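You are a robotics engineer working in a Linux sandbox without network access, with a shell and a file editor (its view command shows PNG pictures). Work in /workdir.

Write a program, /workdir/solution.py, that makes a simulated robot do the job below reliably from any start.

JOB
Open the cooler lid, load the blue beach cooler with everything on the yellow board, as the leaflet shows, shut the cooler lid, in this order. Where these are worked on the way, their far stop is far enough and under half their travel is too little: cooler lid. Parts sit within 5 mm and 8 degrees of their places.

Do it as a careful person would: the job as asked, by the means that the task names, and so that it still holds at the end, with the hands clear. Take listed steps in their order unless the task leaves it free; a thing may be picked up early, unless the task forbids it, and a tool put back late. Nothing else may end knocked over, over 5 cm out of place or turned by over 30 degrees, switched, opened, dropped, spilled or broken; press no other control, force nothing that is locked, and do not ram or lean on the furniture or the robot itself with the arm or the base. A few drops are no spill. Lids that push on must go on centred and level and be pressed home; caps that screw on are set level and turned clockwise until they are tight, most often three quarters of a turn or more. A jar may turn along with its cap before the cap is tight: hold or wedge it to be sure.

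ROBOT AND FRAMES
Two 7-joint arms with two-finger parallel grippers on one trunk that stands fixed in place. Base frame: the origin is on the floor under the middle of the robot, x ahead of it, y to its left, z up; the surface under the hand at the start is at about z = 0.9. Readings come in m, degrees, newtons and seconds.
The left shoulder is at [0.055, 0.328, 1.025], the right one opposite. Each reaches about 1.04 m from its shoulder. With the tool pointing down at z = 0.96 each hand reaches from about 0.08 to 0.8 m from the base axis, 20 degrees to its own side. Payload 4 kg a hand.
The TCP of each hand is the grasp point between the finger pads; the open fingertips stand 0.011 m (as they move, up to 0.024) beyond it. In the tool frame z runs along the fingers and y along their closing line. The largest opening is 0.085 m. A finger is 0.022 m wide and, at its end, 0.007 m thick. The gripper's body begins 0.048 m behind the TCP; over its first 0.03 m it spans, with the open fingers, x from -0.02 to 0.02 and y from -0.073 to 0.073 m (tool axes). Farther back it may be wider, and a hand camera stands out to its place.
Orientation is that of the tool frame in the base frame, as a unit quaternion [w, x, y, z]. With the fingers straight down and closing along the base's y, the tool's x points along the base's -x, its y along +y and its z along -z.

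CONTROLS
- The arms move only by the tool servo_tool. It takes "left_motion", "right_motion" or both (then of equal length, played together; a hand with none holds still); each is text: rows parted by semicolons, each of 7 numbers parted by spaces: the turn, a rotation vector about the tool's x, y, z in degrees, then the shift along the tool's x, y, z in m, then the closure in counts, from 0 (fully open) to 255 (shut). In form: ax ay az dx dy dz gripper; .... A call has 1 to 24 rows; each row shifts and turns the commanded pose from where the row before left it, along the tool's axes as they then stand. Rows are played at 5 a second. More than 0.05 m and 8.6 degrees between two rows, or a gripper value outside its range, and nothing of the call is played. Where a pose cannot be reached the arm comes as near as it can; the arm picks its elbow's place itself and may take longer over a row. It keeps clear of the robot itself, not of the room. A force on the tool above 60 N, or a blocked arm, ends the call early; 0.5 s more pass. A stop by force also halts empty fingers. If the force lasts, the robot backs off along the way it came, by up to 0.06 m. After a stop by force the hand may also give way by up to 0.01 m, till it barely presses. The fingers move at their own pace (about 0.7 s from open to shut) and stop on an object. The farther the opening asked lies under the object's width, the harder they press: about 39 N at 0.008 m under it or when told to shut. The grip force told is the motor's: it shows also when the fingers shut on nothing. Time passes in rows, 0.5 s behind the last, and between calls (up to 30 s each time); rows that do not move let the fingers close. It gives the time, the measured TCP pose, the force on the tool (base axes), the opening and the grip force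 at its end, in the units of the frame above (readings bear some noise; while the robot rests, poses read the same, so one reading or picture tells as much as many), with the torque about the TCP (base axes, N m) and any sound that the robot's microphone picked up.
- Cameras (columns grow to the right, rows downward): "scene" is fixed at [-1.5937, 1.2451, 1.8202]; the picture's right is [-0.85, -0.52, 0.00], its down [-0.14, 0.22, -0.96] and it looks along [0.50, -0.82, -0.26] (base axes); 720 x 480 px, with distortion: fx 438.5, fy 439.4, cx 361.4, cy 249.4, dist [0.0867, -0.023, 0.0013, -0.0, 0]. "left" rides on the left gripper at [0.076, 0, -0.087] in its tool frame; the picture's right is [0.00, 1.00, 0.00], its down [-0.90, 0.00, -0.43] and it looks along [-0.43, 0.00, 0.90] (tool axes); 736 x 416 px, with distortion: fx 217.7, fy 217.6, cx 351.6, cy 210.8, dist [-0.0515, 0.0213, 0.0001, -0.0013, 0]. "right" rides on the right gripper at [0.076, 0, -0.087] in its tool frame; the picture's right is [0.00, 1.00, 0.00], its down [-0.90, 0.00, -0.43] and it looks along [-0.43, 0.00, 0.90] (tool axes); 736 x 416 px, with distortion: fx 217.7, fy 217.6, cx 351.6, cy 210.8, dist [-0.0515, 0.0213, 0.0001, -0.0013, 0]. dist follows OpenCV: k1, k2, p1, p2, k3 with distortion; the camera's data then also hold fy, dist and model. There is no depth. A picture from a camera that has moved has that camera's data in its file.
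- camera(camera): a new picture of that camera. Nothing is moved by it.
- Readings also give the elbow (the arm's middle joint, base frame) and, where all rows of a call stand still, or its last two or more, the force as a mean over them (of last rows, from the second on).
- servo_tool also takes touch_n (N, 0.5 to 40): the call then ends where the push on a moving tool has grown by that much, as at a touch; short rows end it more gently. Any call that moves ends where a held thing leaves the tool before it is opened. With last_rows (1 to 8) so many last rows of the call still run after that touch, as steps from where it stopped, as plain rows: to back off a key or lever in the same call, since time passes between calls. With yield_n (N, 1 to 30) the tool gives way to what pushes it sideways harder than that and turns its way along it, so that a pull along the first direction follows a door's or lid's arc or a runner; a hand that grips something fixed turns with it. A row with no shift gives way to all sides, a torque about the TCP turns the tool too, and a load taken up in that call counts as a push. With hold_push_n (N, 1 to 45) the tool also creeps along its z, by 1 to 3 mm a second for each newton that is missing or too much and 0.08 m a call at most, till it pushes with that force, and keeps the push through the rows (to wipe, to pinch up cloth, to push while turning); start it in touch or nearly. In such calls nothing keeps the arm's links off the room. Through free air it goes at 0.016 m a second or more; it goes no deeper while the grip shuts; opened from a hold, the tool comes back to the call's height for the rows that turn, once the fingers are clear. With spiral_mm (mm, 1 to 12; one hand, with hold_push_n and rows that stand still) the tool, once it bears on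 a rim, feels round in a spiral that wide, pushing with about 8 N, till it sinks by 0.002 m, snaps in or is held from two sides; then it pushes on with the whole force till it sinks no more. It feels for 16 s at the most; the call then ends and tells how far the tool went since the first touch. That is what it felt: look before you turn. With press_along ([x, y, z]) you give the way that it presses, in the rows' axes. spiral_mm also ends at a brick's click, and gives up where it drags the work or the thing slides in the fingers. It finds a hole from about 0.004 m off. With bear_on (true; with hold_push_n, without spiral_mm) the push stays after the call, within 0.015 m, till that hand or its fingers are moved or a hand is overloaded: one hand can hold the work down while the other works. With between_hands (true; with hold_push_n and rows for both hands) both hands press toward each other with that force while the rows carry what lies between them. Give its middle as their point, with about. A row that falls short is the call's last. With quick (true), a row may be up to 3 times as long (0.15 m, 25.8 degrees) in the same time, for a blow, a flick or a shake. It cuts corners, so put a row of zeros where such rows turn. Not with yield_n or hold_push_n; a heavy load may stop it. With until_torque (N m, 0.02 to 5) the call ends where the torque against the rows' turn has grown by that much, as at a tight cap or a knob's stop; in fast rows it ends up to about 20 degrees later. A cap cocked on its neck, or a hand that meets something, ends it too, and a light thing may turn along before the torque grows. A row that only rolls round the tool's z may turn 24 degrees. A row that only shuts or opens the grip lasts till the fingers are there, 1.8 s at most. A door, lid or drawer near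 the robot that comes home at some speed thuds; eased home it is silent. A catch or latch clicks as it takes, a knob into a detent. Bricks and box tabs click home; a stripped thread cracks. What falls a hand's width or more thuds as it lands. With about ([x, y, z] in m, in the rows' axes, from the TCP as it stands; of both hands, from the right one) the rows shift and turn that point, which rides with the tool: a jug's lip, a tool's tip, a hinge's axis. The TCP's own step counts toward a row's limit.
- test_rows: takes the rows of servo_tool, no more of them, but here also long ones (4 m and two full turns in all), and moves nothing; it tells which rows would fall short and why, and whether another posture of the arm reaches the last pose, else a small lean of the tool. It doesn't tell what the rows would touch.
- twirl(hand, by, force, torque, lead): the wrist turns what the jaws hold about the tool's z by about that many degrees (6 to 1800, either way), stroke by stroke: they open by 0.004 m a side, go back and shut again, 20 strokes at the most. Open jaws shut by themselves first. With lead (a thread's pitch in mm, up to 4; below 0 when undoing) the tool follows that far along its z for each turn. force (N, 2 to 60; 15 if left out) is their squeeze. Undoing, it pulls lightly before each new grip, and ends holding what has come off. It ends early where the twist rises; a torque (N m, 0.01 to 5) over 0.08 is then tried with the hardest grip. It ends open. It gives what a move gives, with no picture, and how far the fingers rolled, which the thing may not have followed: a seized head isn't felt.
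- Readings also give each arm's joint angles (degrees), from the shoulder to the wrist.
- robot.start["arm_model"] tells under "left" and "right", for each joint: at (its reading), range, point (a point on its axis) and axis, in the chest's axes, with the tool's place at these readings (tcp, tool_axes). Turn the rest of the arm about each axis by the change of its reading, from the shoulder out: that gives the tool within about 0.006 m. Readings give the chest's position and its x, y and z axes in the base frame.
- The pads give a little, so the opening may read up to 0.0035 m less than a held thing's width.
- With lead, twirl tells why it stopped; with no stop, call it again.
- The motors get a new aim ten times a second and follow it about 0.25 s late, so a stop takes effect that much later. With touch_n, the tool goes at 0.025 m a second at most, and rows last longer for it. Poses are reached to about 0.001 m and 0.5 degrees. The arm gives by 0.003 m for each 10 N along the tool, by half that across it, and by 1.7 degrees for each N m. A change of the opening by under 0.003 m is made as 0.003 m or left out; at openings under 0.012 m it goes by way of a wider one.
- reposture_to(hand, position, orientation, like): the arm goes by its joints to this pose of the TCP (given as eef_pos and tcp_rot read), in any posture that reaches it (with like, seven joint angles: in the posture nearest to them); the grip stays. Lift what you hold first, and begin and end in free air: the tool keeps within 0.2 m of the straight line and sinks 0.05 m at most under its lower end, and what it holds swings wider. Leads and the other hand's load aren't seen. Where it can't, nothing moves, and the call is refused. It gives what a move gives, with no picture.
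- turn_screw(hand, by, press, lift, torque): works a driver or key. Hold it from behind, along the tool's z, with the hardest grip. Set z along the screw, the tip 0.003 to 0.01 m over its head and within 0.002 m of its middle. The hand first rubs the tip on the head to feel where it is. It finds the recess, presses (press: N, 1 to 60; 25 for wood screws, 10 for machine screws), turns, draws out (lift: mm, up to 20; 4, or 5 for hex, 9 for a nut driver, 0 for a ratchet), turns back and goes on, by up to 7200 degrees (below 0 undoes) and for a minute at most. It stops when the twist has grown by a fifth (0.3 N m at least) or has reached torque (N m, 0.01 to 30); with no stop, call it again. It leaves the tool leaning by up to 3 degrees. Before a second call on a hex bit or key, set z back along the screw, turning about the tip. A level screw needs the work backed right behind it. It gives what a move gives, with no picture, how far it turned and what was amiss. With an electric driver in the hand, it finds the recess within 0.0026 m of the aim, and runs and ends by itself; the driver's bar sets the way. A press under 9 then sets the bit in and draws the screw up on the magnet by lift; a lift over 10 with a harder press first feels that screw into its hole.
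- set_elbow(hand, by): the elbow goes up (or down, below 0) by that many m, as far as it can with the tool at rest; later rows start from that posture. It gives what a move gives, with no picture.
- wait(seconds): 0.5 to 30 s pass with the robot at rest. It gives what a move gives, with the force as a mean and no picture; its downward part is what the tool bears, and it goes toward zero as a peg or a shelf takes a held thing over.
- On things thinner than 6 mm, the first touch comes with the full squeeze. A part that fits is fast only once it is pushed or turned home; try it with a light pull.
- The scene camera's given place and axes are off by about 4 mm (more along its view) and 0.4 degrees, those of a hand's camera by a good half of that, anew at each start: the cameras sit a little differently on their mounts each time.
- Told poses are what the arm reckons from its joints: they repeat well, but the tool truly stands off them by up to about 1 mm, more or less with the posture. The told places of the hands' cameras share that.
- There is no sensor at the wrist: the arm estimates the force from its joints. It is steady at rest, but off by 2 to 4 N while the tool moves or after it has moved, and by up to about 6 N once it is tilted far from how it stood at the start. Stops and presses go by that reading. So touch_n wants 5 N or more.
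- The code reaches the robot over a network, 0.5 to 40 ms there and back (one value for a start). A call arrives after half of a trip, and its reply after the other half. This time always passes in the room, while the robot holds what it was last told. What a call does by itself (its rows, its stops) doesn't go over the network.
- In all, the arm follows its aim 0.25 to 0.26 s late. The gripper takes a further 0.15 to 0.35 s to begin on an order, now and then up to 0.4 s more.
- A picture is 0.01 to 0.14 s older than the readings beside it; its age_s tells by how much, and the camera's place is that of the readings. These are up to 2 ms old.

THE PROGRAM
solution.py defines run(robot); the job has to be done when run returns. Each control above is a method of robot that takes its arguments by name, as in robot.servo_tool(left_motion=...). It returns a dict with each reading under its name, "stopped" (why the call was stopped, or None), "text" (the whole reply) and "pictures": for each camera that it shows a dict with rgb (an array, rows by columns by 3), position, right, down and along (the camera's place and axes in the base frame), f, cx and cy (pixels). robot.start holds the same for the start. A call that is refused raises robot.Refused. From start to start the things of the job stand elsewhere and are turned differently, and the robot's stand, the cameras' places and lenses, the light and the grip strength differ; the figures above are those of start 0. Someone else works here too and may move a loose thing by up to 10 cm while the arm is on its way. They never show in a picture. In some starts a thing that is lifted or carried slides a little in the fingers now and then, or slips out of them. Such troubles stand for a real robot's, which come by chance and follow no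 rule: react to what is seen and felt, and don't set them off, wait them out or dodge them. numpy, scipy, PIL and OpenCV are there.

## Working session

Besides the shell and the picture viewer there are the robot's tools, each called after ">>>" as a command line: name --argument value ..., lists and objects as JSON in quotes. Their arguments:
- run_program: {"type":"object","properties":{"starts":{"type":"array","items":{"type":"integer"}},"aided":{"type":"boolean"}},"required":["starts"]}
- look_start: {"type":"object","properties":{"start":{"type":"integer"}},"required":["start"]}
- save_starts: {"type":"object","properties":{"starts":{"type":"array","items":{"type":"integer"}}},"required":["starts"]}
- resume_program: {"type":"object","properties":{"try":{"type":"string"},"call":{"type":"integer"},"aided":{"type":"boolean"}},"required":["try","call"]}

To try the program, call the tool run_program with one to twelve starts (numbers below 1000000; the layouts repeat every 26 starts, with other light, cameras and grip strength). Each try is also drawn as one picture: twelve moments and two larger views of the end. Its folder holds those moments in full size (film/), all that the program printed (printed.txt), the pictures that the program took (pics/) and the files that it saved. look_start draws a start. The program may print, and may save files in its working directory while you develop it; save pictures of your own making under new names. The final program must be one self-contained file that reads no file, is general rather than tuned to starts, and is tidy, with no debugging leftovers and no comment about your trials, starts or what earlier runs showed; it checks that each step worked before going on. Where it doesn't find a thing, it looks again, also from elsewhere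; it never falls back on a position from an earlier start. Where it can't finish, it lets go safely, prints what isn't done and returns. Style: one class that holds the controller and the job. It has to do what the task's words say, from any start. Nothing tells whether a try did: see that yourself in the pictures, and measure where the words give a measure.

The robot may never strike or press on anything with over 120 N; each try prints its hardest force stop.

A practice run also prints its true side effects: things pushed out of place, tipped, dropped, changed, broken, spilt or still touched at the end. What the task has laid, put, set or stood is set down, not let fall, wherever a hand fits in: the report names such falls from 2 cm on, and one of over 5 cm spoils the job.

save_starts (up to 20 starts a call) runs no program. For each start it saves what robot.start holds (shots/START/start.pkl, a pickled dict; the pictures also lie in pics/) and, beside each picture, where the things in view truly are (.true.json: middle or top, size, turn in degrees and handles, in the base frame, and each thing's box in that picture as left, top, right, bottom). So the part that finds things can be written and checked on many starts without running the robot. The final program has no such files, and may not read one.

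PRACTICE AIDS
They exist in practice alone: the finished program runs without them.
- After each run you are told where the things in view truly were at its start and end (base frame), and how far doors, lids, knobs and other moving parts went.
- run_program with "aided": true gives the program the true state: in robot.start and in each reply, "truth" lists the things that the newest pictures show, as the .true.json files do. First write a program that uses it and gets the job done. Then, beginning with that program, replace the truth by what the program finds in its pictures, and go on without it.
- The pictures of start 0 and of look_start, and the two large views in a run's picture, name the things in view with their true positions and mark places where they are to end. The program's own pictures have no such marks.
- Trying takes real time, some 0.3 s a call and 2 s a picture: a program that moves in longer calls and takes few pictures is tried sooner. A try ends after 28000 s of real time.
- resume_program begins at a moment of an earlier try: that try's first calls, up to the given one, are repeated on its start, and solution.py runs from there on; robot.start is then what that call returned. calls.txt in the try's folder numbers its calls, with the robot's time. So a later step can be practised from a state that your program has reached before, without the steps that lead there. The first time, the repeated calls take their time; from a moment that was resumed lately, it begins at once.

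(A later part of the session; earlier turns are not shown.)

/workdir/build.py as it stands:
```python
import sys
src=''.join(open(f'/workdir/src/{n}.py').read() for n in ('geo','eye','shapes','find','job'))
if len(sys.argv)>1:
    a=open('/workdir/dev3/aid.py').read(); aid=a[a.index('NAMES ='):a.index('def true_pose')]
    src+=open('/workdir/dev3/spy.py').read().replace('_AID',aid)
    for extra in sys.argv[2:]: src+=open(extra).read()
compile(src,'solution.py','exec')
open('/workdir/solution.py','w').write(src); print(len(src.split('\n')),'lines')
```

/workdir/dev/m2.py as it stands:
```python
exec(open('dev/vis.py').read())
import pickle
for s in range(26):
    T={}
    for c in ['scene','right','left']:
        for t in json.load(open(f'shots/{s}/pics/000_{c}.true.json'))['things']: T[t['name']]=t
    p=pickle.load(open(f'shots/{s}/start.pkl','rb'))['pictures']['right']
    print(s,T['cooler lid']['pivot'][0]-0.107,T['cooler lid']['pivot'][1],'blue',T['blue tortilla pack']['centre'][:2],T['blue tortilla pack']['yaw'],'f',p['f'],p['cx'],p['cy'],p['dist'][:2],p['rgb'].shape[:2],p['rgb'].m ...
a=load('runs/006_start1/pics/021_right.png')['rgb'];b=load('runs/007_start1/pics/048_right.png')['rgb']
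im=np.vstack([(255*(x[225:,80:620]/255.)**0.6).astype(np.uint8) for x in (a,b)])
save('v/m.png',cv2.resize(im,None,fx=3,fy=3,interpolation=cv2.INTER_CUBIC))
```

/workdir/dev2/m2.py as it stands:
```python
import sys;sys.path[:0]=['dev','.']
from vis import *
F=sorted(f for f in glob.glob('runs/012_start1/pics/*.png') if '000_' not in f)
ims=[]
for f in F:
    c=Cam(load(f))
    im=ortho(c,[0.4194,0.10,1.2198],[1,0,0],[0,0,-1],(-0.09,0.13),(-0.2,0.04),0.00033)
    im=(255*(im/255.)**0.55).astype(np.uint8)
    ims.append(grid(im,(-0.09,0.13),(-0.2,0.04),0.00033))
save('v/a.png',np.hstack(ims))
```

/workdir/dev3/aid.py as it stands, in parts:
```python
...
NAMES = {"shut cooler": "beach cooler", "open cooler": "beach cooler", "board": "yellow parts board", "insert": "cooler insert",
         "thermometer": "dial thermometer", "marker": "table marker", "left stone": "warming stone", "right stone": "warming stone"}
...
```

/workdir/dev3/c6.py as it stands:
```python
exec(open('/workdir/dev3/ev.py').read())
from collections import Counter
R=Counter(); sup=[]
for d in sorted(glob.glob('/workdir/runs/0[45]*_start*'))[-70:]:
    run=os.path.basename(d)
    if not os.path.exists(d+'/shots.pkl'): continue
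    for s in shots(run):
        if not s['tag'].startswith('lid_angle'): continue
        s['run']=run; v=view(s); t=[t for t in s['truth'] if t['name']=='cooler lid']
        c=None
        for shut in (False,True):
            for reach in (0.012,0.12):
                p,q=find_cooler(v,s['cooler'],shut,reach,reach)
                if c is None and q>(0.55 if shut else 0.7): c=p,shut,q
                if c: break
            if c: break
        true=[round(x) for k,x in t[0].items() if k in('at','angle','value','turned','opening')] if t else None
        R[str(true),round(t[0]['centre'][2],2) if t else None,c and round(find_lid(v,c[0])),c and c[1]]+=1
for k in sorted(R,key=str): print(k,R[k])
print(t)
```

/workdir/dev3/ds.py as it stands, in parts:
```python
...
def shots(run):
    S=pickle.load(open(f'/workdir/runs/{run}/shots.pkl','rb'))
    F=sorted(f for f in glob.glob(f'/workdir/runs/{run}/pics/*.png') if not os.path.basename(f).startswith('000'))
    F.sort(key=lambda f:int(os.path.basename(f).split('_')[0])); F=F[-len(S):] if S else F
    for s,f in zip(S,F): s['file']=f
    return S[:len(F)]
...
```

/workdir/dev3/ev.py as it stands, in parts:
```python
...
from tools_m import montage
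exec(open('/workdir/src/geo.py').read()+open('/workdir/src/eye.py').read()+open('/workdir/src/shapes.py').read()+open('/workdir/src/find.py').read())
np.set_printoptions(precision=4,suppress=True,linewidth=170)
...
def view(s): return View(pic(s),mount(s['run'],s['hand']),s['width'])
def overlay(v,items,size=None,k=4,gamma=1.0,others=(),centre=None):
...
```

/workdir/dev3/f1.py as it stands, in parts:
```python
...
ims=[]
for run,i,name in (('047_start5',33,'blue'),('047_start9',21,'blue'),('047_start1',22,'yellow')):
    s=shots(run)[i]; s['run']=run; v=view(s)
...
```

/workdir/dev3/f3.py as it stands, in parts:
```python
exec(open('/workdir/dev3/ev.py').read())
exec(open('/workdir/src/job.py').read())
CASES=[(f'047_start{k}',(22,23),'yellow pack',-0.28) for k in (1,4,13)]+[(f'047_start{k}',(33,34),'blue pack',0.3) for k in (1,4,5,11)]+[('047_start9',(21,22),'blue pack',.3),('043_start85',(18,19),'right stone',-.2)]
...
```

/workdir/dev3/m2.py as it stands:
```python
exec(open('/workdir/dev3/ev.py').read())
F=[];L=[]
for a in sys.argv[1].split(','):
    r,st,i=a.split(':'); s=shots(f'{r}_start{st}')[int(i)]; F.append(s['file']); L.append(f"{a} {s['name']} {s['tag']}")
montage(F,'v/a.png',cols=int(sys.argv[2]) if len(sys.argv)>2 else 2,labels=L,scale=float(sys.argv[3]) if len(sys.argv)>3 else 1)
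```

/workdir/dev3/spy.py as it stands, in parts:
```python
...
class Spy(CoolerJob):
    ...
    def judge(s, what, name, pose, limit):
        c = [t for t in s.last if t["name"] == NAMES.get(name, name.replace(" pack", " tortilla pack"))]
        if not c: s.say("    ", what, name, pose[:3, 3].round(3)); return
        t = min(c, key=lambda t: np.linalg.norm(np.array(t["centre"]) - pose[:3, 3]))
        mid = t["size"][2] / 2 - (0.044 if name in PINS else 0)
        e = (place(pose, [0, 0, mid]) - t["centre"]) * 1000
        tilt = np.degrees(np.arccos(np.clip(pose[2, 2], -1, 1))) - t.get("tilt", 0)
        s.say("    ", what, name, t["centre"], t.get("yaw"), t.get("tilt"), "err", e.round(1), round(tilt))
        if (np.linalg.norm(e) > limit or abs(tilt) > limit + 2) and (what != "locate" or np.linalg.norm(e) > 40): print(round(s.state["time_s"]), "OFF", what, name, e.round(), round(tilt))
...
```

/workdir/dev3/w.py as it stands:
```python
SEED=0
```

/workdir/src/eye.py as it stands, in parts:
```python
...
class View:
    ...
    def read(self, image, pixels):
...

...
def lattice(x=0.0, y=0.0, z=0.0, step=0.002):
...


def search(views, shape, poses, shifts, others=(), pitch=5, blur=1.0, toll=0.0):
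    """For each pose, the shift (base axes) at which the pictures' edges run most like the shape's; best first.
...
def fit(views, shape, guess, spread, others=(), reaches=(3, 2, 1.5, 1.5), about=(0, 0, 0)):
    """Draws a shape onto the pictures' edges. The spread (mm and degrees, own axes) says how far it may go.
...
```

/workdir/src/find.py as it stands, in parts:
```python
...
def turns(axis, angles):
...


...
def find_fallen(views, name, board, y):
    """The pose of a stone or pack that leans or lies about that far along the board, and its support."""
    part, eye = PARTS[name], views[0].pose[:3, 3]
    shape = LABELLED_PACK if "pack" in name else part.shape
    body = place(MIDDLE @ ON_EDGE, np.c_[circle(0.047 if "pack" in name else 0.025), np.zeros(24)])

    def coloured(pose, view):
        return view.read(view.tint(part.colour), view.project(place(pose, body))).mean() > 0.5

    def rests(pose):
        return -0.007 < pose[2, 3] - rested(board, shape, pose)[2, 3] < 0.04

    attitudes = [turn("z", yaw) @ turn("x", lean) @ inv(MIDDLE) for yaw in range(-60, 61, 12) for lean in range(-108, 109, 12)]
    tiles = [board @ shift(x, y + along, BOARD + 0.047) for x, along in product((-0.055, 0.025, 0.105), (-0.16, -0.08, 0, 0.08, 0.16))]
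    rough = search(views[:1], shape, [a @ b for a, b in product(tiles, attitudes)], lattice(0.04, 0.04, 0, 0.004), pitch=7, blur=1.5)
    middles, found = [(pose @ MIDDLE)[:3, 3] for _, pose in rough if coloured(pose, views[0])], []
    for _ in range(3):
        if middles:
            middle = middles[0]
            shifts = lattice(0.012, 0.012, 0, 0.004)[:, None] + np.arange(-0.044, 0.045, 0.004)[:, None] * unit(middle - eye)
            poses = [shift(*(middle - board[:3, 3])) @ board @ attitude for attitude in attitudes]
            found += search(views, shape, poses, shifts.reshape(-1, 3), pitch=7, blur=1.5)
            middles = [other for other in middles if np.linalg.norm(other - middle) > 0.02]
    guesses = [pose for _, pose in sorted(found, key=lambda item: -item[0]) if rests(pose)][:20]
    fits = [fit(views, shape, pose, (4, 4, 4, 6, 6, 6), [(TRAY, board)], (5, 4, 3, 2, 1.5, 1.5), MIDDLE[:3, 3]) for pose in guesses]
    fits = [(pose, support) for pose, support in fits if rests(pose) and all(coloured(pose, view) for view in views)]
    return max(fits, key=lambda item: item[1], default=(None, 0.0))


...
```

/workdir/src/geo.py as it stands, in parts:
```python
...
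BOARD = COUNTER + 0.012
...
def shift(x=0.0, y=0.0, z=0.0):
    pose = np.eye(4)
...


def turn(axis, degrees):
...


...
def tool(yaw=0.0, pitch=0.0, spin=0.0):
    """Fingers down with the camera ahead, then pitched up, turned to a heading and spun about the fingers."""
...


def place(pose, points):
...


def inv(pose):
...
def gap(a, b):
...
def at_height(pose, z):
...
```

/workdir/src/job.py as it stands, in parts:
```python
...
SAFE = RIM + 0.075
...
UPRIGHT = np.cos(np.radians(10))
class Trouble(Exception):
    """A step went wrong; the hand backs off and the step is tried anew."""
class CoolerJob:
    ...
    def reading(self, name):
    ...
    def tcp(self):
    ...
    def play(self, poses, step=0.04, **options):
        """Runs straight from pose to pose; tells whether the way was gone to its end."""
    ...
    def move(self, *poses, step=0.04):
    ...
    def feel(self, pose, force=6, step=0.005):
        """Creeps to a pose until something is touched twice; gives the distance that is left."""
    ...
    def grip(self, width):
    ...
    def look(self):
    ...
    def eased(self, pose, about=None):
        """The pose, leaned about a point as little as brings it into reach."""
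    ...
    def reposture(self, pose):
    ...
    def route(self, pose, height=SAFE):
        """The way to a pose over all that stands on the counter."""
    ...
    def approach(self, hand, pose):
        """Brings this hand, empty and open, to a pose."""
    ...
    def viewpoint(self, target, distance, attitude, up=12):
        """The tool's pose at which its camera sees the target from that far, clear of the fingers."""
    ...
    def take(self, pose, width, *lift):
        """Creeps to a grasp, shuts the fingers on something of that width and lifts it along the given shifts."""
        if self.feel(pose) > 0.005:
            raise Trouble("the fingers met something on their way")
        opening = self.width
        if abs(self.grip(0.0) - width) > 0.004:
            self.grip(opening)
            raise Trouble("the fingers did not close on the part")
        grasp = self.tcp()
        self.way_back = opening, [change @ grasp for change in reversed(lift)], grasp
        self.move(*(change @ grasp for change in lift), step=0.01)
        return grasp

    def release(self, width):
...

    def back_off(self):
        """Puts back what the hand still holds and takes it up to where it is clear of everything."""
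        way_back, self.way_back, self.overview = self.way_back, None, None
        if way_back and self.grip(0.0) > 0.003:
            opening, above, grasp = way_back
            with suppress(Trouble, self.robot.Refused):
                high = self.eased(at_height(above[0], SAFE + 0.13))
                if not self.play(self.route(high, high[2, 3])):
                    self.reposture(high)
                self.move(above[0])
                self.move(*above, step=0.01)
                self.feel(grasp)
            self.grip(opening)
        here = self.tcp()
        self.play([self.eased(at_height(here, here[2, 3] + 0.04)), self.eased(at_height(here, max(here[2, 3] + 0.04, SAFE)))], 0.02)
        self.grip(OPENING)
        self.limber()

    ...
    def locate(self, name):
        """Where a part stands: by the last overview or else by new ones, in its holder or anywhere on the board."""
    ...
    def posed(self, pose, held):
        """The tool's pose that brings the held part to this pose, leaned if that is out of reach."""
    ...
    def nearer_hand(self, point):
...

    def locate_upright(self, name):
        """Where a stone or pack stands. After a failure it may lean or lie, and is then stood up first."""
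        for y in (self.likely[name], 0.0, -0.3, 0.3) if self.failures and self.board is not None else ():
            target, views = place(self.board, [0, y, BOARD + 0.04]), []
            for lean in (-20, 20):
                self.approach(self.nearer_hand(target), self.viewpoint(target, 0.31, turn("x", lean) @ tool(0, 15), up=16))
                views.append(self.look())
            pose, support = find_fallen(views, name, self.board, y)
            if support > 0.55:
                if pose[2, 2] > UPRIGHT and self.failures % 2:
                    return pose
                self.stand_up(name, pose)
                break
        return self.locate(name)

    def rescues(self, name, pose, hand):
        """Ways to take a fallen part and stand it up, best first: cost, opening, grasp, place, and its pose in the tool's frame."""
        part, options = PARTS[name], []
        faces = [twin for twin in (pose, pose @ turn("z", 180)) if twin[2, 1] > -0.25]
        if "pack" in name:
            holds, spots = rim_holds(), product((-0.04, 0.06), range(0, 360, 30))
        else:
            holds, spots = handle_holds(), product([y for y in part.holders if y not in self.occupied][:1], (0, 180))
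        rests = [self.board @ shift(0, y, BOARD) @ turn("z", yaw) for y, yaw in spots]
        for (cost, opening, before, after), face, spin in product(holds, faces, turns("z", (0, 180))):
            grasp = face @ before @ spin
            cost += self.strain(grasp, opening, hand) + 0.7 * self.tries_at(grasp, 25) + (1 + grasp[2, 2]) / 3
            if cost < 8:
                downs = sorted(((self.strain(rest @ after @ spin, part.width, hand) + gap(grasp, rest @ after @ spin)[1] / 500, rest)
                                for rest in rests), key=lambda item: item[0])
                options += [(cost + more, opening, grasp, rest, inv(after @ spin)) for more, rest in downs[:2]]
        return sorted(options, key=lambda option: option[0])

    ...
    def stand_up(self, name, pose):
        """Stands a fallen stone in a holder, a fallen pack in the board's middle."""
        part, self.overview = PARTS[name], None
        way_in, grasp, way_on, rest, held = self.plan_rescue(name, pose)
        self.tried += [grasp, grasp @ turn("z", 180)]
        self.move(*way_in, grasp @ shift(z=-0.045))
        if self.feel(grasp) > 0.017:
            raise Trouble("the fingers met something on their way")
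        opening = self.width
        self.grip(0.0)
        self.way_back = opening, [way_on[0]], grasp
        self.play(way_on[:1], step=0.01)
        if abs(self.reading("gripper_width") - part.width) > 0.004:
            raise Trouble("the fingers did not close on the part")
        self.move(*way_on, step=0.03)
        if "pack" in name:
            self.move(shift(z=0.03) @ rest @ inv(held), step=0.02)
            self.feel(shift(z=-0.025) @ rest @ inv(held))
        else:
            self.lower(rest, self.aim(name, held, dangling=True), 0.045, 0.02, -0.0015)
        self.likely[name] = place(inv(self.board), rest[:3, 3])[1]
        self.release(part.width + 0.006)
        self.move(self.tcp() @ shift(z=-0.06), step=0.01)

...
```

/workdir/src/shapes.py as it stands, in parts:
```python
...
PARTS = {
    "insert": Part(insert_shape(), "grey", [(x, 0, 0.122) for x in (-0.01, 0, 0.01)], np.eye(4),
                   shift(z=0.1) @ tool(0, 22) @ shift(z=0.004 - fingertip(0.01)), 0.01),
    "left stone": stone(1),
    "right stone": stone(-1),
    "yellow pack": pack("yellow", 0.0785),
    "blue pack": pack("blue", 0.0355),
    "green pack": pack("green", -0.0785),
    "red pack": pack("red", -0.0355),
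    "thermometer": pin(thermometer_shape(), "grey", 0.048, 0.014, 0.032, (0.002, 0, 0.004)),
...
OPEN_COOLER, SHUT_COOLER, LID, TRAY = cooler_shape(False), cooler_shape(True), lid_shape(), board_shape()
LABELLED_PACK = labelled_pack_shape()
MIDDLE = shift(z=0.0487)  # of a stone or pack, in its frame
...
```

```bash
cd /workdir && cat >> dev3/c6.py <<'E'
E
sed -i 's/^        true=.*/        true=round(t[0]["now"]) if t else None\n        if c is None or abs(find_lid(v,c[0])-(true or 0))>3: print(run,s["time"],s["file"],true,q,s["cooler"][:3,3],t[0]["centre"])/' dev3/c6.py && python3 dev3/c6.py | cut -c1-220
```

```text
043_start81 48.1 /workdir/runs/043_start81/pics/025_right.png 108 0.704718091534779 [ 0.7058 -0.2554  0.0002] [0.892, -0.255, 1.166]
044_start81 26.8 /workdir/runs/044_start81/pics/037_scene.png 0 0.27350849253046317 [ 0.7082 -0.2555 -0.0001] [0.703, -0.255, 1.078]
045_start81 26.8 /workdir/runs/045_start81/pics/038_scene.png 0 0.29022884106632263 [ 0.7082 -0.2555 -0.0001] [0.703, -0.255, 1.078]
('0', 1.08, 0, True) 86
('0', 1.08, None, None) 2
('108', 1.17, 106, False) 28
('108', 1.17, 108, False) 62
('108', 1.17, 112, False) 1
[{'name': 'cooler lid', 'centre': [0.652, -0.057, 1.078], 'handles': [[0.538, -0.057, 1.079]], 'moves': 'turns', 'axis': [0.0, 1.0, 0.0], 'pivot': [0.761, -0.057, 1.066], 'now': -0.0, 'shut_open': [0.0, 108.0]}]
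```

```bash
cd /workdir && python3 - <<'E'
p='src/find.py'; s=open(p).read()
old='''    fits = [fit(views, shape, pose, (4, 4, 4, 6, 6, 6), [(TRAY, board)], (5, 4, 3, 2, 1.5, 1.5), MIDDLE[:3, 3]) for pose in guesses]
    fits = [(pose, support) for pose, support in fits if rests(pose) and all(coloured(pose, view) for view in views)]
'''
new='''    fits = [fitted(pose) for pose in guesses]
    if "pack" in name:
        for pose, _ in sorted(fits, key=lambda item: -item[1])[:3]:
            rolled = [pose @ MIDDLE @ roll @ inv(MIDDLE) for roll in turns("y", range(0, 360, 8))]
            fits.append(fitted(search(views, shape, rolled, lattice(0.004, 0.004, 0.004), [(TRAY, board)], pitch=3)[0][1]))
    fits = [(pose, support) for pose, support in fits if rests(pose) and all(coloured(pose, view) for view in views)]
'''
assert old in s; s=s.replace(old,new)
old='''    attitudes = [turn("z", yaw) @ turn("x", lean) @ inv(MIDDLE)'''
new='''    def fitted(pose):
        return fit(views, shape, pose, (4, 4, 4, 6, 6, 6), [(TRAY, board)], (5, 4, 3, 2, 1.5, 1.5), MIDDLE[:3, 3])

'''+old
s=s.replace(old,new)
open(p,'w').write(s)
E
cat > dev3/f5.py <<'E'
exec(open('/workdir/dev3/ev.py').read())
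ims=[]
for run,idx,name,y in [('052_start6',i,'green pack',.255) for i in ((78,79),(90,91),(102,103),(114,115))]+[('052_start6',(128,129),'red pack',-.335),('052_start2',(65,66),'yellow pack',-.255),('052_start6',(64,65),'blue pack',.335),('047_start1',(22,23),'yellow pack',-.28)]:
    S=[shots(run)[i] for i in idx]
    for s in S: s['run']=run
    V=[view(s) for s in S]; t0=time.time()
    pose,sup=find_fallen(V,name,S[0]['board'],y)
    if pose is None: print(run,name,None); continue
    t=min([t for t in S[0]['truth'] if t['name']==NAMES.get(name,name.replace(' pack',' tortilla pack'))] or [dict(centre=[0,0,0],tilt=0)],key=lambda t:np.linalg.norm(t['centre']-pose[:3,3]))
    print(run,name,round(sup,2),((place(pose,[0,0,.053])-t['centre'])*1000).round(1),round(np.degrees(np.arccos(pose[2,2]))),t['tilt'],round(time.time()-t0,1))
    ims.append(overlay(V[0],[(LABELLED_PACK if 'pack' in name else PARTS[name].shape,pose)],(150,150),2))
while len(ims)%4: ims.append(ims[0]*0)
cv2.imwrite('v/a.png',np.vstack([np.hstack(ims[i:i+4]) for i in range(0,len(ims),4)]))
E
python3 dev3/f5.py
```

```text
052_start6 green pack 0.74 [1.5 1.3 0. ] 47 48 11.6
052_start6 green pack 0.72 [1.5 1.5 0.3] 46 48 12.4
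052_start6 green pack 0.74 [1.8 1.7 0.4] 46 48 11.0
052_start6 green pack 0.75 [ 1.4  1.5 -0.1] 46 48 11.3
052_start6 red pack 0.75 [ 0.8  1.2 -0.5] 106 108 11.7
052_start2 yellow pack 0.71 [ 2.1 -1.   0.9] 42 43 11.9
052_start6 blue pack 0.71 [ 1.6  0.4 -0.3] 41 42 12.3
047_start1 yellow pack 0.69 [-0.2 -1.  -3.2] 39 42 12.3
```

View /workdir/v/a.png

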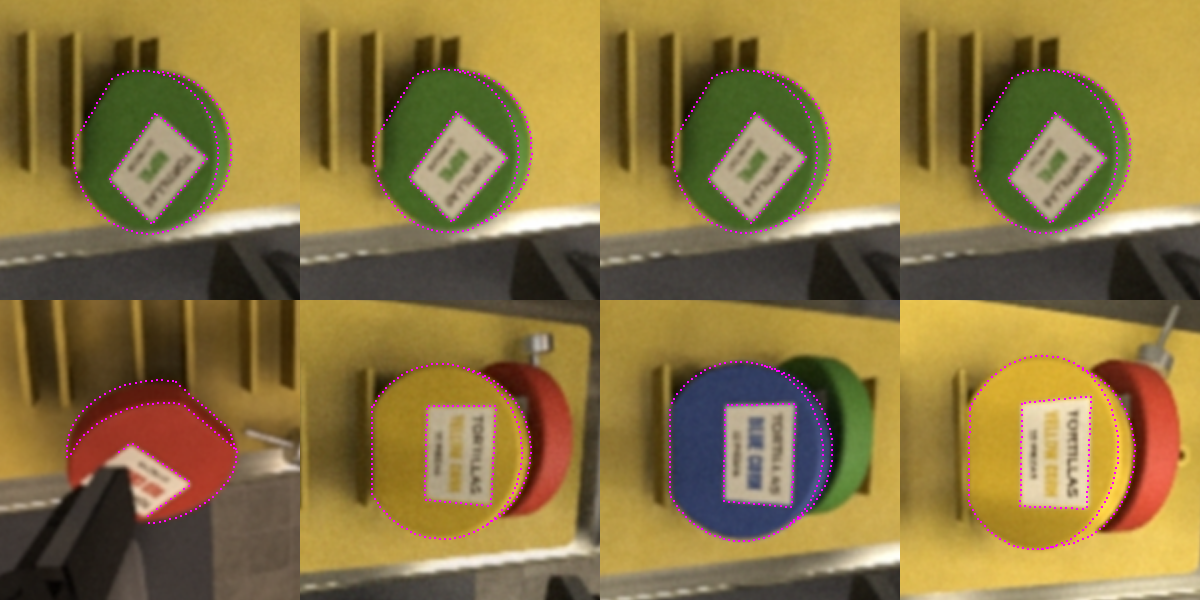

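```bash
cd /workdir && grep -n -B12 -A3 "TROUBLE the part slipped" runs/052_start2/log.txt | cut -c1-250; grep -n -A32 "LOOK 39" runs/052_start2/log.txt | cut -c1-220; python3 dev3/m2.py 052:2:67,052:2:41,052:2:42,052:2:44 2 1
```

```text
303- 577.6 move move r [ 0.287 -0.201  1.146] e [-0.1 -1.3  0.2] F [-0.9, -1.8, -0.6] w 0.0852 0.1 J [ 59  -6   1  99  24  95 -54] 
304- 577.6   LOOK 65 yellow pack locate_upright<load_pack
305- 580.2 move move r [ 0.287 -0.342  1.146] e [-0.1  0.3  0.3] F [-0.9, 0.2, 0.1] w 0.0852 0.0 J [ 52 -37  38 108   7  81 -18] 
306- 580.2   LOOK 66 yellow pack locate_upright<load_pack
307- 595.3 unwind park r [ 0.35 -0.35  1.26] e [0.  1.1 0.6] F [-1.6, -1.4, -0.6] w 0.0852 0.1 J [ 52 -16  34  79  14 100 -18] 
308- 601.7 move move l [0.37 0.   1.18] e [-1.2  0.1  0. ] F [0.9, 0.4, 0.3] w 0.0852 0.1 J [ 20  16 -54  73  32  90 -70] 
309- 610.5 move move l [ 0.267 -0.279  1.011] e [ 1.3  0.  -1.3] F [-0.2, 0.3, 1.4] w 0.0804 0.0 J [ 49  51 -72  79  84  82  94] 
310- 612.8 feel stand_up l [ 0.289 -0.293  0.974] e [0.5 0.  0.6] F [0.4, -0.4, 1.3] w 0.0804 0.2 J [ 49  54 -69  79  86  78  94] 
311- 614.7 grip stand_up l [ 0.289 -0.293  0.974] e [-1.8  1.2  8.7] F [-3.0, 5.1, 12.2] w 0.06 28.4 J [ 51  54 -68  78  86  80  93] 
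312- 614.7   LOOK 67 yellow pack <lambda><stand_up
313- 614.7      peek ([-0.007, -0.279, 0.979], -91.0, 37)
314- 617.1 stand_up stand_up l [ 0.289 -0.293  1.16 ] e [   6.9    4.8 -120.7] F [-0.4, 5.1, 0.3] w 0.0288 32.9 J [ 50  50 -71  71  81  84 101] stopped in row 7 (left hand): the held thing left the tool; the commanded pose is now the measured one
315: 617.1 TROUBLE the part slipped out of the fingers ['load_pack', 'locate_upright', 'stand_up2', 'stand_up', 'stand_up', 'play', 'play']
316- 617.8 grip back_off l [ 0.296 -0.288  1.039] e [0.1 0.1 0. ] F [-0.2, 5.2, 0.0] w 0.0288 32.7 J [ 50  50 -71  71  81  84 101] 
317- 619.9 back_off back_off l [ 0.289 -0.293  1.27 ] e [-1. -1.  0.] F [-0.9, -0.2, -2.0] w 0.0261 32.6 J [ 69  42 -66  28  83 101 134] 
318- 621.0 move move l [ 0.289 -0.293  1.16 ] e [ 0.2  1.2 -0.3] F [-0.1, 0.3, -0.7] w 0.0261 32.5 J [ 55  45 -73  53  79  93 116] 
179: 357.0   LOOK 39 right stone locate_upright<load_stone
180- 367.2 unwind park r [ 0.35 -0.35  1.26] e [ 0.4 -0.5  0.3] F [-0.9, -1.5, 0.0] w 0.0852 0.0 J [ 15 -12  14  78   3  98  -6] 
181- 372.4 move move l [0.37 0.   1.18] e [-1.3 -0.8 -1. ] F [0.0, 0.3, 1.5] w 0.0852 0.1 J [ 20  17 -56  73  33  91 -71] 
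182- 376.1 move move l [ 0.335 -0.238  1.085] e [-0.5  0.3  1.4] F [-0.4, -0.2, 1.4] w 0.0465 0.1 J [ 42  50 -68  43  47  95   8] 
183- 378.6 feel stand_up l [ 0.335 -0.247  1.041] e [ 0.9 -0.   0.4] F [0.0, -0.2, 0.4] w 0.0465 0.1 J [ 41  52 -67  49  47  88   6] 
184- 380.3 grip stand_up l [ 0.336 -0.247  1.042] e [-1.1 -0.5 -0.2] F [-2.3, -1.4, 0.9] w 0.0321 32.8 J [ 41  52 -67  48  47  89   6] 
185- 380.3   LOOK 40 right stone <lambda><stand_up
186- 380.3      peek ([0.002, -0.209, 0.98], -91.0, 40)
187- 384.2 stand_up stand_up l [ 0.335 -0.247  1.16 ] e [ 1.6  0.8 -0.2] F [0.5, -0.3, -3.6] w 0.0321 32.5 J [ 57  52 -62  11  52 112  20] 
188- 384.2   LOOK 41 right stone <lambda><stand_up
189- 384.2      peek ([0.003, -0.214, 1.094], -91.0, 32)
190- 387.2 move move l [ 0.333 -0.176  1.16 ] e [-0.3 -0.8 -0.2] F [0.6, -0.8, -2.9] w 0.0321 32.7 J [ -7  42 -95  92  40  42   3] 
191- 387.2   LOOK 42 right stone aim<aim
192- 387.2      held right stone [0.332, -0.208, 1.101] -91.0 9 err [ 1.  14.7  0.6] -1
193- 387.2      slide [-0.2 12.5  0.5  7.8  0.  -0.1]
194- 389.0 move move l [ 0.333 -0.173  1.066] e [-0.7  0.5  0.7] F [-0.3, -1.1, -3.1] w 0.0321 32.7 J [ -9  44 -83 110  48  13  -1] 
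195- 391.4 feel lower l [ 0.333 -0.173  1.041] e [-0.3 -0.7 -0.6] F [-0.4, -0.6, -3.8] w 0.0321 33.0 J [ -7  44 -77 113  49   7  -1] 
196- 392.9 feel lower l [ 0.333 -0.173  1.02 ] e [ 0.5 -0.6  0.7] F [-0.4, -2.8, -3.7] w 0.0321 32.9 J [ -5  44 -73 114  50   3  -1] 
197- 392.9      lowered in 6
198- 392.9   LOOK 43 right stone <lambda><stand_up
199- 392.9      peek ([0.0, -0.194, 0.965], -91.0, 15)
200- 394.0 grip release l [ 0.334 -0.174  1.02 ] e [0.2 0.8 0. ] F [0.2, -0.8, 0.3] w 0.0375 0.0 J [ -5  44 -73 114  50   3  -1] 
201- 394.0   LOOK 44 right stone <lambda><stand_up
202- 394.0      peek ([0.0, -0.194, 0.964], -91.0, 15)
203- 396.8 move move l [ 0.335 -0.122  1.052] e [ 0.2 -0.2 -0.4] F [0.3, -0.8, 0.6] w 0.0375 0.0 J [-19  47 -87 117  48  12   2] 
204- 400.5 unwind park l [0.35 0.35 1.26] e [ 0.4 -1.   2.1] F [-0.1, -0.3, 1.2] w 0.0852 0.0 J [ -85   27 -132   76   33  108   49] 
205- 411.4 move move r [ 0.285 -0.017  1.221] e [-0.7  0.6  0.7] F [-0.3, -1.5, 0.3] w 0.0852 0.0 J [ 29   7 -49  74  27  96 -73] 
206- 411.4   LOOK 45 right stone survey<locate
207- 413.6 move move r [ 0.256 -0.219  1.132] e [-0.2  0.1 -1. ] F [-0.3, -1.4, 0.8] w 0.0852 0.0 J [ 20 -27 -10 113   1  74 -31] 
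208- 413.6   LOOK 46 right stone see_standing<see_standing
209- 413.6      standing right stone [0.333, -0.212, 0.965] -91.0 15 err [2.  5.8 0.9] -15
210- 417.4 move move r [ 0.335 -0.195  1.082] e [0.4 0.4 0.1] F [-4.2, -0.1, 0.4] w 0.0852 0.1 J [  17   16  -38   91   25  100 -147] 
211- 417.4   LOOK 47 right stone see_standing<see_standing
```

View /workdir/v/a.png

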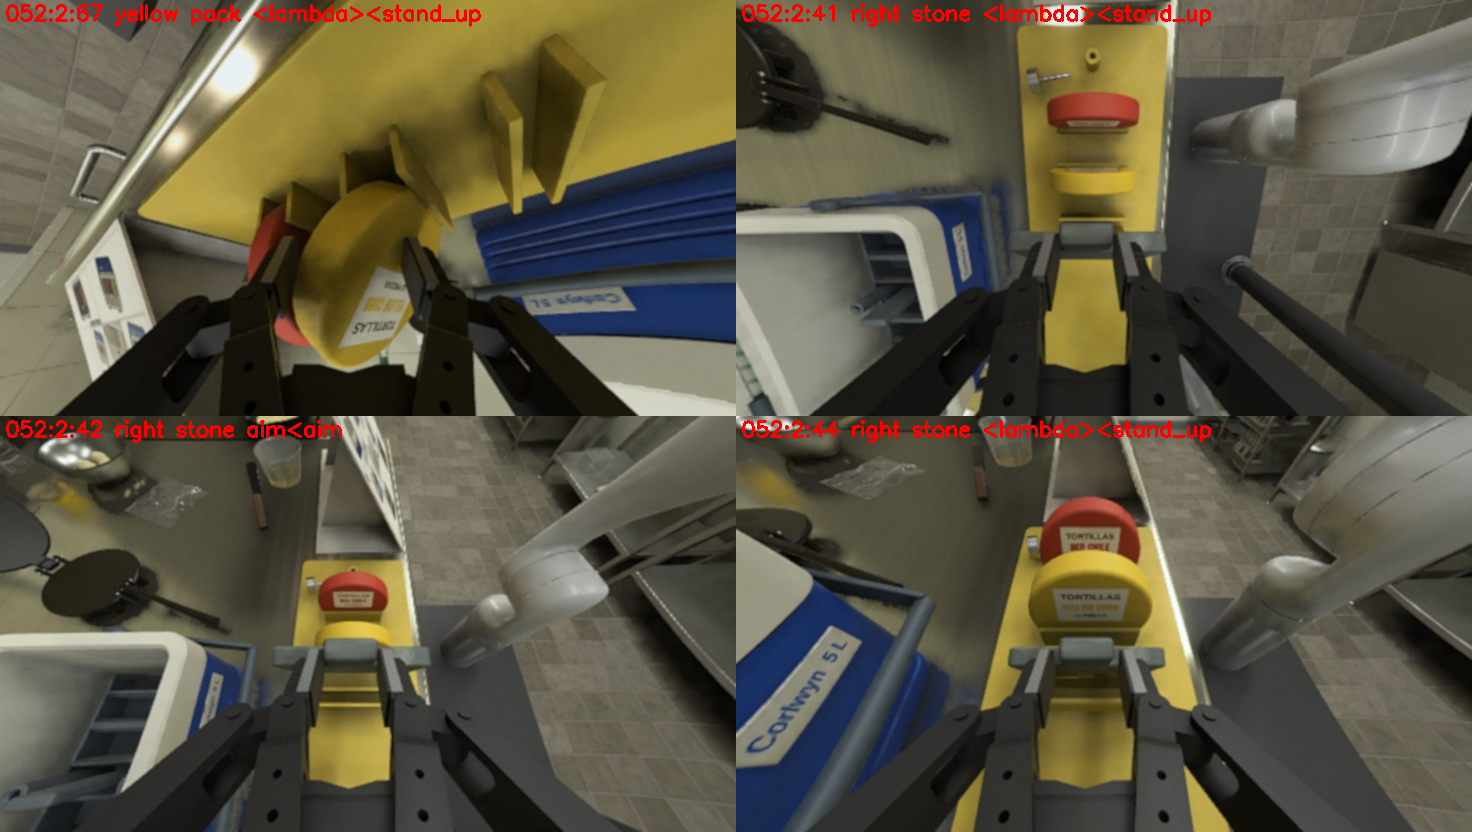

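```bash
cd /workdir && python3 - <<'E'
p='src/job.py'; s=open(p).read()
a=s.index('    def locate_upright'); b=s.index('    def rescues')
s=s[:a]+'''    def locate_fallen(self, name, ys):
        """Looks from two sides at these places along the board for a part in any attitude."""
        for y in ys:
            target, views = place(self.board, [0, y, BOARD + 0.04]), []
            for lean in (-20, 20):
                self.approach(self.nearer_hand(target), self.viewpoint(target, 0.31, turn("x", lean) @ tool(0, 15), up=16))
                views.append(self.look())
            pose, support = find_fallen(views, name, self.board, y)
            if support > 0.55:
                return pose
        return None

    def locate_upright(self, name):
        """Where a stone or pack stands. After a failure it may lean or lie, and is then stood up first."""
        pose = self.locate_fallen(name, (self.likely[name], 0.0, -0.3, 0.3)) if self.failures else None
        if pose is not None and (pose[2, 2] < UPRIGHT or not self.failures % 2):
            self.stand_up(name, pose)
            pose = self.locate_fallen(name, [self.likely[name]]) if "stone" in name else None
            if pose is not None and pose[2, 2] < UPRIGHT:
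                raise Trouble(f"the {name} did not stay upright")
        return self.locate(name) if pose is None else pose

'''+s[b:]
old=s[s.index('        opening = self.width\n        self.grip(0.0)\n        self.way_back = opening, [way_on[0]]'):s.index('        self.move(*way_on, step=0.03)\n        if "pack"')]
new='''        opening = self.width
        self.grip(0.0)
        for _ in range(3):  # the lift stops when a part that was caught askew comes in line
            if self.play(way_on[:1], step=0.01):
                break
        self.way_back = opening, [way_on[0]], grasp
        if abs(self.reading("gripper_width") - part.width) > 0.004:
            raise Trouble("the fingers did not close on the part")
'''
s=s.replace(old,new)
open(p,'w').write(s)
E
python3 dev3/res.py 052_start2 64 dev3/x9.py dev3/w.py; echo 'WHICH="yellow pack"' > dev3/w2.py; python3 dev3/res.py 052_start2 64 dev3/x9.py dev3/w2.py
```

```text
1594 lines
/workdir/runs/052_start2/pics/380_right.png 575.1 look_inside<is_loaded
340 575.1 s camera

1594 lines
/workdir/runs/052_start2/pics/380_right.png 575.1 look_inside<is_loaded
340 575.1 s camera
```

>>> resume_program --try "052_start2" --call 340 --aided true

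```text
start 2: the program ran to its end; ended at 683 s after 63 calls; force stops 0; side effects: cl stone1 was dropped, not set down; cl stone0 was dropped, not set down; picture: runs/055_start2/film.png
truly, at the start (base frame, m): cooler lid middle [0.603, -0.105, 1.078], turned to -0.0 degrees (shut 0.0, open 108.0); cooler insert middle [0.333, -0.017, 0.973], turned -91.0 degrees; warming stone middle [0.335, 0.163, 0.965], turned -91.0 degrees; warming stone middle [0.331, -0.197, 0.965], turned -91.0 degrees; yellow tortilla pack middle [0.33, -0.272, 0.965], turned -91.0 degrees; blue tortilla pack middle [0.337, 0.318, 0.965], turned -91.0 degrees; red tortilla pack middle [0.329, -0.352, 0.965], turned -91.0 degrees; green tortilla pack middle [0.336, 0.238, 0.965], turned -91.0 degrees; dial thermometer middle [0.385, -0.404, 0.928], turned 98.0 degrees; table marker middle [0.317, 0.385, 0.918], turned 13.0 degrees; dial middle [0.54, 0.44, 0.948], turned to 0.0 degrees (shut 0.0, open 355.0); kitchen timer middle [0.54, 0.44, 0.917], turned -100.0 degrees; cooler handle middle [0.507, -0.105, 1.0], turned to 112.0 degrees (shut 112.0, open 0.0); tortilla middle [0.565, 0.2, 0.906], its own corners [[0.618, 0.155, 0.906], [0.61, 0.253, 0.906], [0.511, 0.245, 0.906], [0.52, 0.146, 0.906]], 100% lying open; white plate middle [0.565, 0.2, 0.91], turned -90.0 degrees; press lever middle [0.659, -0.359, 0.939], turned to 183.0 degrees (shut 0.0, open 183.0)
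truly, at the end (base frame, m): cooler lid middle [0.764, -0.101, 1.166], turned to 108.0 degrees (shut 0.0, open 108.0); cooler insert middle [0.61, -0.105, 0.979], turned -89.0 degrees; warming stone middle [0.608, 0.005, 0.991], turned -88.0 degrees; warming stone middle [0.349, -0.203, 0.956], turned -91.0 degrees; yellow tortilla pack middle [0.61, -0.026, 0.991], turned -89.0 degrees; blue tortilla pack middle [0.337, 0.318, 0.965], turned -91.0 degrees; red tortilla pack middle [0.328, -0.35, 0.965], turned -91.0 degrees; green tortilla pack middle [0.336, 0.238, 0.965], turned -91.0 degrees; dial thermometer middle [0.385, -0.406, 0.928], turned 98.0 degrees; table marker middle [0.317, 0.385, 0.918], turned 13.0 degrees; cooler handle middle [0.514, -0.11, 1.0], turned to 112.0 degrees (shut 112.0, open 0.0); beach cooler middle [0.612, -0.106, 0.982], turned -88.0 degrees; yellow parts board middle [0.333, -0.017, 0.922], turned -91.0 degrees; press lever middle [0.659, -0.359, 0.939], turned to 183.0 degrees (shut 0.0, open 183.0); tortilla middle [0.565, 0.2, 0.906], its own corners [[0.618, 0.155, 0.906], [0.61, 0.253, 0.906], [0.511, 0.245, 0.906], [0.52, 0.146, 0.906]], 100% lying open; white plate middle [0.565, 0.2, 0.91], turned -90.0 degrees
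truly, parts that move: cooler lid turns from 0 (shut) to 108 (open) degrees: -0 at the start, -0 to 108 on the way, 108 at the end; dial turns from 0 (shut) to 355 (open) degrees: 0 at the start, 0 to 0 on the way, 0 at the end; cooler handle turns from 112 (shut) to 0 (open) degrees: 112 at the start, 112 to 112 on the way, 112 at the end; press lever turns from 0 (shut) to 183 (open) degrees: 183 at the start, 183 to 183 on the way, 183 at the end; middle drawer slides from 0 (shut) to 380 (open) mm: 0 at the start, 0 to 0 on the way, 0 at the end; left drawer slides from 0 (shut) to 380 (open) mm: 0 at the start, 0 to 0 on the way, 0 at the end
yellow pack: staged
   at 578 shot -1 
  fallen 2 ([-0.009, -0.281, 0.977], -91.0, 42) 3
yellow pack True None
```

```bash
cd /workdir && awk '/LOOK 48/,/STEP yellow/' runs/052_start2/log.txt | cut -c1-235
```

```text
 428.0   LOOK 48 right stone aim<aim
 428.0 TROUBLE the right stone does not sit in the fingers as it was taken ['load_stone', 'aim', 'aim']
 428.8 grip back_off r [ 0.585 -0.184  1.206] e [ 0.2 -0.2  0. ] F [-2.1, -0.9, -3.9] w 0.0321 33.0 J [  27   39  -18   29   45  117 -114] 
 432.4 back_off back_off r [ 0.335 -0.196  1.27 ] e [62.6  4.3  0.4] F [-2.6, -0.9, -4.8] w 0.0321 32.3 J [ 81  28  83  53   0 118 -92]  right hand out of reach, approached as far as the arm can: row 8 (row 8: joint 6 at its end (1 is 
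 433.7 grip back_off r [ 0.398 -0.192  1.27 ] e [ 0.  -0.1  0.1] F [-2.2, -0.4, -1.4] w 0.0555 0.1 J [ 80  28  83  53   0 118 -92] 
 434.4 back_off back_off r [ 0.398 -0.192  1.31 ] e [  0.1  -0.4 -39.5] F [-2.4, -0.6, -1.8] w 0.0555 0.1 J [ 80  27  80  52   1 118 -94]  right hand out of reach, approached as far as the arm can: row 1 (row 1: joint 6 at its end (1 i
 435.5 grip back_off r [ 0.398 -0.192  1.271] e [ 0.  -0.1  0. ] F [-2.5, -0.2, -1.3] w 0.0852 0.0 J [ 80  27  80  52   1 118 -94] 
 437.9 unwind limber r [ 0.35 -0.28  1.26] e [-0.2 -0.1  0.2] F [-0.7, 0.5, -0.1] w 0.0852 0.1 J [ 103  -26   43   79   33  109 -136] 
 447.3 move move r [ 0.541 -0.107  1.176] e [ 0.8  0.7 -0.8] F [-0.5, -1.7, 0.4] w 0.0852 0.0 J [ 14  16 -27  71  24  75 -41] 
 447.3   LOOK 49 right stone look_inside<is_loaded
 449.8 move move r [ 0.288 -0.137  1.146] e [-0.4 -1.6  1.5] F [-0.6, -0.6, 1.3] w 0.0852 0.1 J [ 30   4 -35  90  24  98 -61] 
 449.8   LOOK 50 right stone locate_upright<load_stone
 452.0 move move r [ 0.288 -0.277  1.146] e [-0.5  1.2 -0.4] F [0.4, 1.0, 0.7] w 0.0852 0.1 J [ 18 -25  19 111 -12  78  -2] 
 452.0   LOOK 51 right stone locate_upright<load_stone
 465.1 move move r [ 0.37  -0.252  1.18 ] e [-0.3 -1.8 -1.1] F [-0.6, -0.4, 0.7] w 0.0852 0.2 J [ 16 -13  -3  96   6  78 -20] 
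 469.1 unwind park r [ 0.35 -0.35  1.26] e [1.6 1.3 0.1] F [-0.6, -0.5, -1.2] w 0.0852 0.0 J [ 12 -11  12  78   3  98   0] 
 474.6 move move l [0.37 0.   1.18] e [-0.2  0.   0.1] F [0.5, 0.4, 0.0] w 0.0852 0.0 J [ 20  17 -55  72  33  91 -70] 
 479.4 move move l [ 0.386 -0.113  1.002] e [-0.1 -0.9 -0.1] F [1.0, -0.6, 1.2] w 0.0465 0.0 J [-12  52 -82 102  35  33  21] 
 481.8 feel stand_up l [ 0.382 -0.145  0.97 ] e [0.4 0.5 0.3] F [0.8, -1.2, 1.1] w 0.0465 0.1 J [ -6  53 -76 102  38  28  19] 
 483.4 grip stand_up l [ 0.383 -0.144  0.97 ] e [-0.7 -0.1 -0.5] F [-0.5, -1.3, 1.7] w 0.0324 32.5 J [ -6  53 -76 102  38  28  19] 
 483.4   LOOK 52 right stone <lambda><stand_up
 483.4      peek ([0.044, -0.179, 0.95], -1.0, 90)
 488.0 stand_up stand_up l [ 0.382 -0.145  1.16 ] e [-0.5 -0.4  0.1] F [0.4, -1.1, -2.9] w 0.0321 33.4 J [ -7  43 -90  80  26  56  20] 
 488.0   LOOK 53 right stone <lambda><stand_up
 488.0      peek ([0.044, -0.177, 1.127], -84.0, 71)
 494.2 move move l [ 0.333 -0.182  1.16 ] e [ 1.2  0.6 -0.1] F [0.3, -1.1, -2.8] w 0.0321 33.2 J [   8   17  -49   92  -27   39 -125] 
 494.2   LOOK 54 right stone aim<aim
 494.2      held right stone [0.334, -0.218, 1.113] 89.0 23 err [0.4 3.2 0.8] 1
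 494.2      slide [  0.2 -39.3  11.6 -24.1  -0.1   0.1]
 496.4 move move l [ 0.333 -0.186  1.066] e [ 0.4 -0.4  0.8] F [0.3, -0.3, -3.1] w 0.0321 32.7 J [  35   26  -31   79    0   56 -149] 
 498.3 feel lower l [ 0.333 -0.186  1.041] e [-0.2 -0.3 13.7] F [0.6, -0.4, -0.8] w 0.0321 33.2 J [  35   26  -30   81    0   54 -149] stopped in row 7 (left hand): the force on the tool changed by as much as was asked; the commanded p
 499.4 feel lower l [ 0.333 -0.186  1.041] e [-0.3 -0.3 13.8] F [1.0, 0.2, -1.5] w 0.0321 32.9 J [  35   26  -30   80    0   54 -149] stopped in row 3 (left hand): the force on the tool changed by as much as was asked; the commanded po
 500.1 move move l [ 0.333 -0.186  1.066] e [-0.5  0.2 -0.9] F [0.7, -0.6, -4.1] w 0.0321 32.5 J [  35   26  -30   79    0   56 -149] 
 500.9 move move l [ 0.333 -0.184  1.066] e [ 0.  -0.   1.3] F [0.8, -0.5, -4.0] w 0.0321 32.7 J [  35   26  -30   79   -1   56 -149] 
 503.2 feel lower l [ 0.333 -0.184  1.041] e [-0.2  0.3 -0.5] F [-0.4, 0.1, -2.6] w 0.0321 32.7 J [  35   26  -30   83   -1   52 -148] 
 504.7 feel lower l [ 0.333 -0.184  1.02 ] e [ 1.1 -0.4  3.3] F [-0.1, 2.0, 3.0] w 0.0321 33.0 J [  35   27  -29   85   -1   49 -148] 
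 504.7      lowered in 10
 504.7   LOOK 55 right stone <lambda><stand_up
 504.7      peek ([0.001, -0.18, 0.964], 89.0, 1)
 507.0 grip release l [ 0.334 -0.184  1.023] e [0.  0.  0.1] F [0.3, 0.6, 0.2] w 0.0375 0.1 J [  35   27  -29   85   -1   49 -148] 
 507.0   LOOK 56 right stone <lambda><stand_up
 507.0      peek ([0.001, -0.179, 0.964], 89.0, 0)
 509.0 move move l [ 0.335 -0.158  1.077] e [-0.5  1.  -2.6] F [0.0, 0.3, 0.8] w 0.0375 0.0 J [  32   22  -30   82   -4   56 -145] 
 512.8 unwind park l [0.35 0.35 1.26] e [ 0.5  0.1 -1.4] F [-1.0, -0.4, 0.4] w 0.0852 0.0 J [  0 -11   4  79   0  98 -89] 
 521.7 move move r [ 0.285 -0.017  1.221] e [0.4 0.4 0. ] F [-0.7, -1.0, 0.6] w 0.0852 0.0 J [ 29   7 -48  74  26  96 -73] 
 521.7   LOOK 57 right stone survey<locate
 524.0 move move r [ 0.257 -0.212  1.131] e [-0.5 -0.6  0.3] F [-0.7, -1.1, 1.6] w 0.0852 0.1 J [ 21 -27 -11 112   2  74 -32] 
 524.0   LOOK 58 right stone see_standing<see_standing
 524.0      standing right stone [0.334, -0.197, 0.965] 89.0 0 err [ 1.1 -0.4  0.9] 0
 527.7 move move r [ 0.335 -0.186  1.082] e [0.7 1.  0.2] F [-4.0, 0.2, 0.1] w 0.0852 0.0 J [  18   17  -37   90   26  100 -148] 
 527.7   LOOK 59 right stone see_standing<see_standing
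 527.7      standing right stone [0.334, -0.197, 0.965] 89.0 0 err [ 1.2 -1.9  1. ] 1
 529.0 move move r [ 0.335 -0.186  1.057] e [-0.6 -0.8 -0.1] F [-3.2, -0.3, -0.7] w 0.0552 0.0 J [  19   18  -36   94   26   97 -150] 
 531.0 feel take r [ 0.335 -0.187  1.022] e [ 0.6 -0.6 -0.3] F [-3.8, -0.2, -0.2] w 0.0552 0.0 J [  20   20  -36   98   27   92 -153] 
 532.6 grip take r [ 0.336 -0.187  1.022] e [-0.6  0.2  0.1] F [-5.4, 0.3, -0.6] w 0.0321 32.8 J [  20   20  -36   98   27   91 -153] 
 534.1 move move r [ 0.335 -0.186  1.067] e [0.8 0.3 0. ] F [-3.4, -1.0, -5.8] w 0.0321 32.5 J [  20   18  -35   92   26   99 -149] 
 538.7 move move r [ 0.592 -0.185  1.206] e [-1.1  0.6  0.9] F [-2.7, -1.9, -5.4] w 0.0321 32.4 J [  31   38   -3   30   36  114 -111] 
 538.7   LOOK 60 right stone aim<aim
 538.7      held right stone [0.603, -0.193, 1.151] 92.0 12 err [-0.1 -0.8  0.6] 0
 538.7      slide [-0.5  2.3 -0.1  1.3  0.2  0.1]
 540.5 move move r [ 0.614 -0.2    1.118] e [-0.2 -0.8 -0.2] F [-3.0, -0.2, -4.3] w 0.0321 33.0 J [  26   46   -4   30   32  113 -107] 
 541.4 move move r [ 0.616 -0.204  1.095] e [ 0.3  0.2 -0.7] F [-2.5, -0.4, -2.8] w 0.0321 32.9 J [  25   47   -7   34   33  111 -110] 
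 543.8 feel lower r [ 0.616 -0.204  1.068] e [-0.3 -0.6  0.2] F [-3.1, -0.4, -4.4] w 0.0321 33.1 J [  24   46   -7   41   32  106 -112] 
 545.6 feel lower r [ 0.616 -0.204  1.047] e [-0.3 -0.1  1.4] F [-2.7, 0.3, -2.1] w 0.0321 32.7 J [  24   46   -7   44   32  103 -114] stopped in row 5 (right hand): the force on the tool changed by as much as was asked; the commanded 
 546.3 feel lower r [ 0.616 -0.204  1.047] e [0.2 0.4 1.4] F [-3.5, -0.2, -0.4] w 0.0321 32.9 J [  24   46   -7   44   32  103 -114] 
 546.3      lowered in 6
 547.6 grip release r [ 0.616 -0.204  1.048] e [-0.7 -0.4 -1.6] F [-2.7, 0.8, 0.7] w 0.0504 0.1 J [  24   46   -7   44   31  103 -114] 
 551.0 move move r [ 0.555 -0.146  1.147] e [ 1.1 -0.3 -0.5] F [-2.0, -0.4, 0.4] w 0.0504 0.1 J [  43   45   35   30    5  117 -102] 
 555.7 move move r [ 0.549 -0.11   1.176] e [-0.4  0.3 -0. ] F [0.5, -2.3, -0.2] w 0.0852 0.1 J [ 42  14  16  72   7  72 -26] 
 555.7   LOOK 61 right stone look_inside<is_loaded
 555.7 STEP yellow pack
```

```bash
cd /workdir && python3 - <<'E'
p='src/job.py'; s=open(p).read()
a=s.index('    def back_off'); b=s.index('        here = self.tcp()\n        self.play([self.eased(at_height(here, here[2, 3] + 0.04))')
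s=s[:a]+'''    def put_back(self, opening, above, grasp):
        """Sets what the hand holds down where it was taken, or else on whatever is below."""
        high = self.eased(at_height(above[0], SAFE + 0.08))
        with suppress(self.robot.Refused):
            if not self.play(self.route(high, high[2, 3])):
                self.reposture(high)
        arrived = gap(self.tcp(), high)[0] < 0.08 and self.play(above[:1]) and self.play(above, step=0.01)
        self.feel(grasp if arrived else at_height(self.tcp(), grasp[2, 3]))
        self.grip(opening)

    def back_off(self):
        """Empties the hand and takes it up to where it is clear of everything."""
        way_back, self.way_back, self.overview = self.way_back, None, None
        if way_back and self.grip(0.0) > 0.003:
            self.put_back(*way_back)
'''+s[b:]
open(p,'w').write(s)
E
cat > dev3/x11.py <<'E'
_aim, _lower = Spy.aim, Spy.lower
def aim(s, name, held, **k):
    if s.failures == 0 and len(s.loaded) % 2 == s.parity: raise Trouble("a")
    return _aim(s, name, held, **k)
def lower(s, seat, held, over, inside, home):
    if s.failures == 0 and len(s.loaded) % 2 != s.parity:
        s.move(s.posed(seat @ shift(z=over), held), step=0.02); raise Trouble("l")
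    return _lower(s, seat, held, over, inside, home)
_pb = Spy.put_back
def put_back(s, opening, above, grasp):
    _pb(s, opening, above, grasp); d = gap(s.tcp(), grasp)
    if d[0] > 0.004: print("   PUT", round(s.state["time_s"]), np.round(d, 3))
Spy.aim, Spy.lower, Spy.put_back = aim, lower, put_back
_bo = Spy.back_off
Spy.back_off = lambda s: CoolerJob.back_off(s) if str(sys.exc_info()[1]) in "al" else _bo(s)
_init = Spy.__init__
def init(s, robot): _init(s, robot); s.parity = int(robot.start["pictures"]["left"]["f"] * 1000) % 2
Spy.__init__ = init
E
python3 build.py spy dev3/x11.py
```

```text
1572 lines
```

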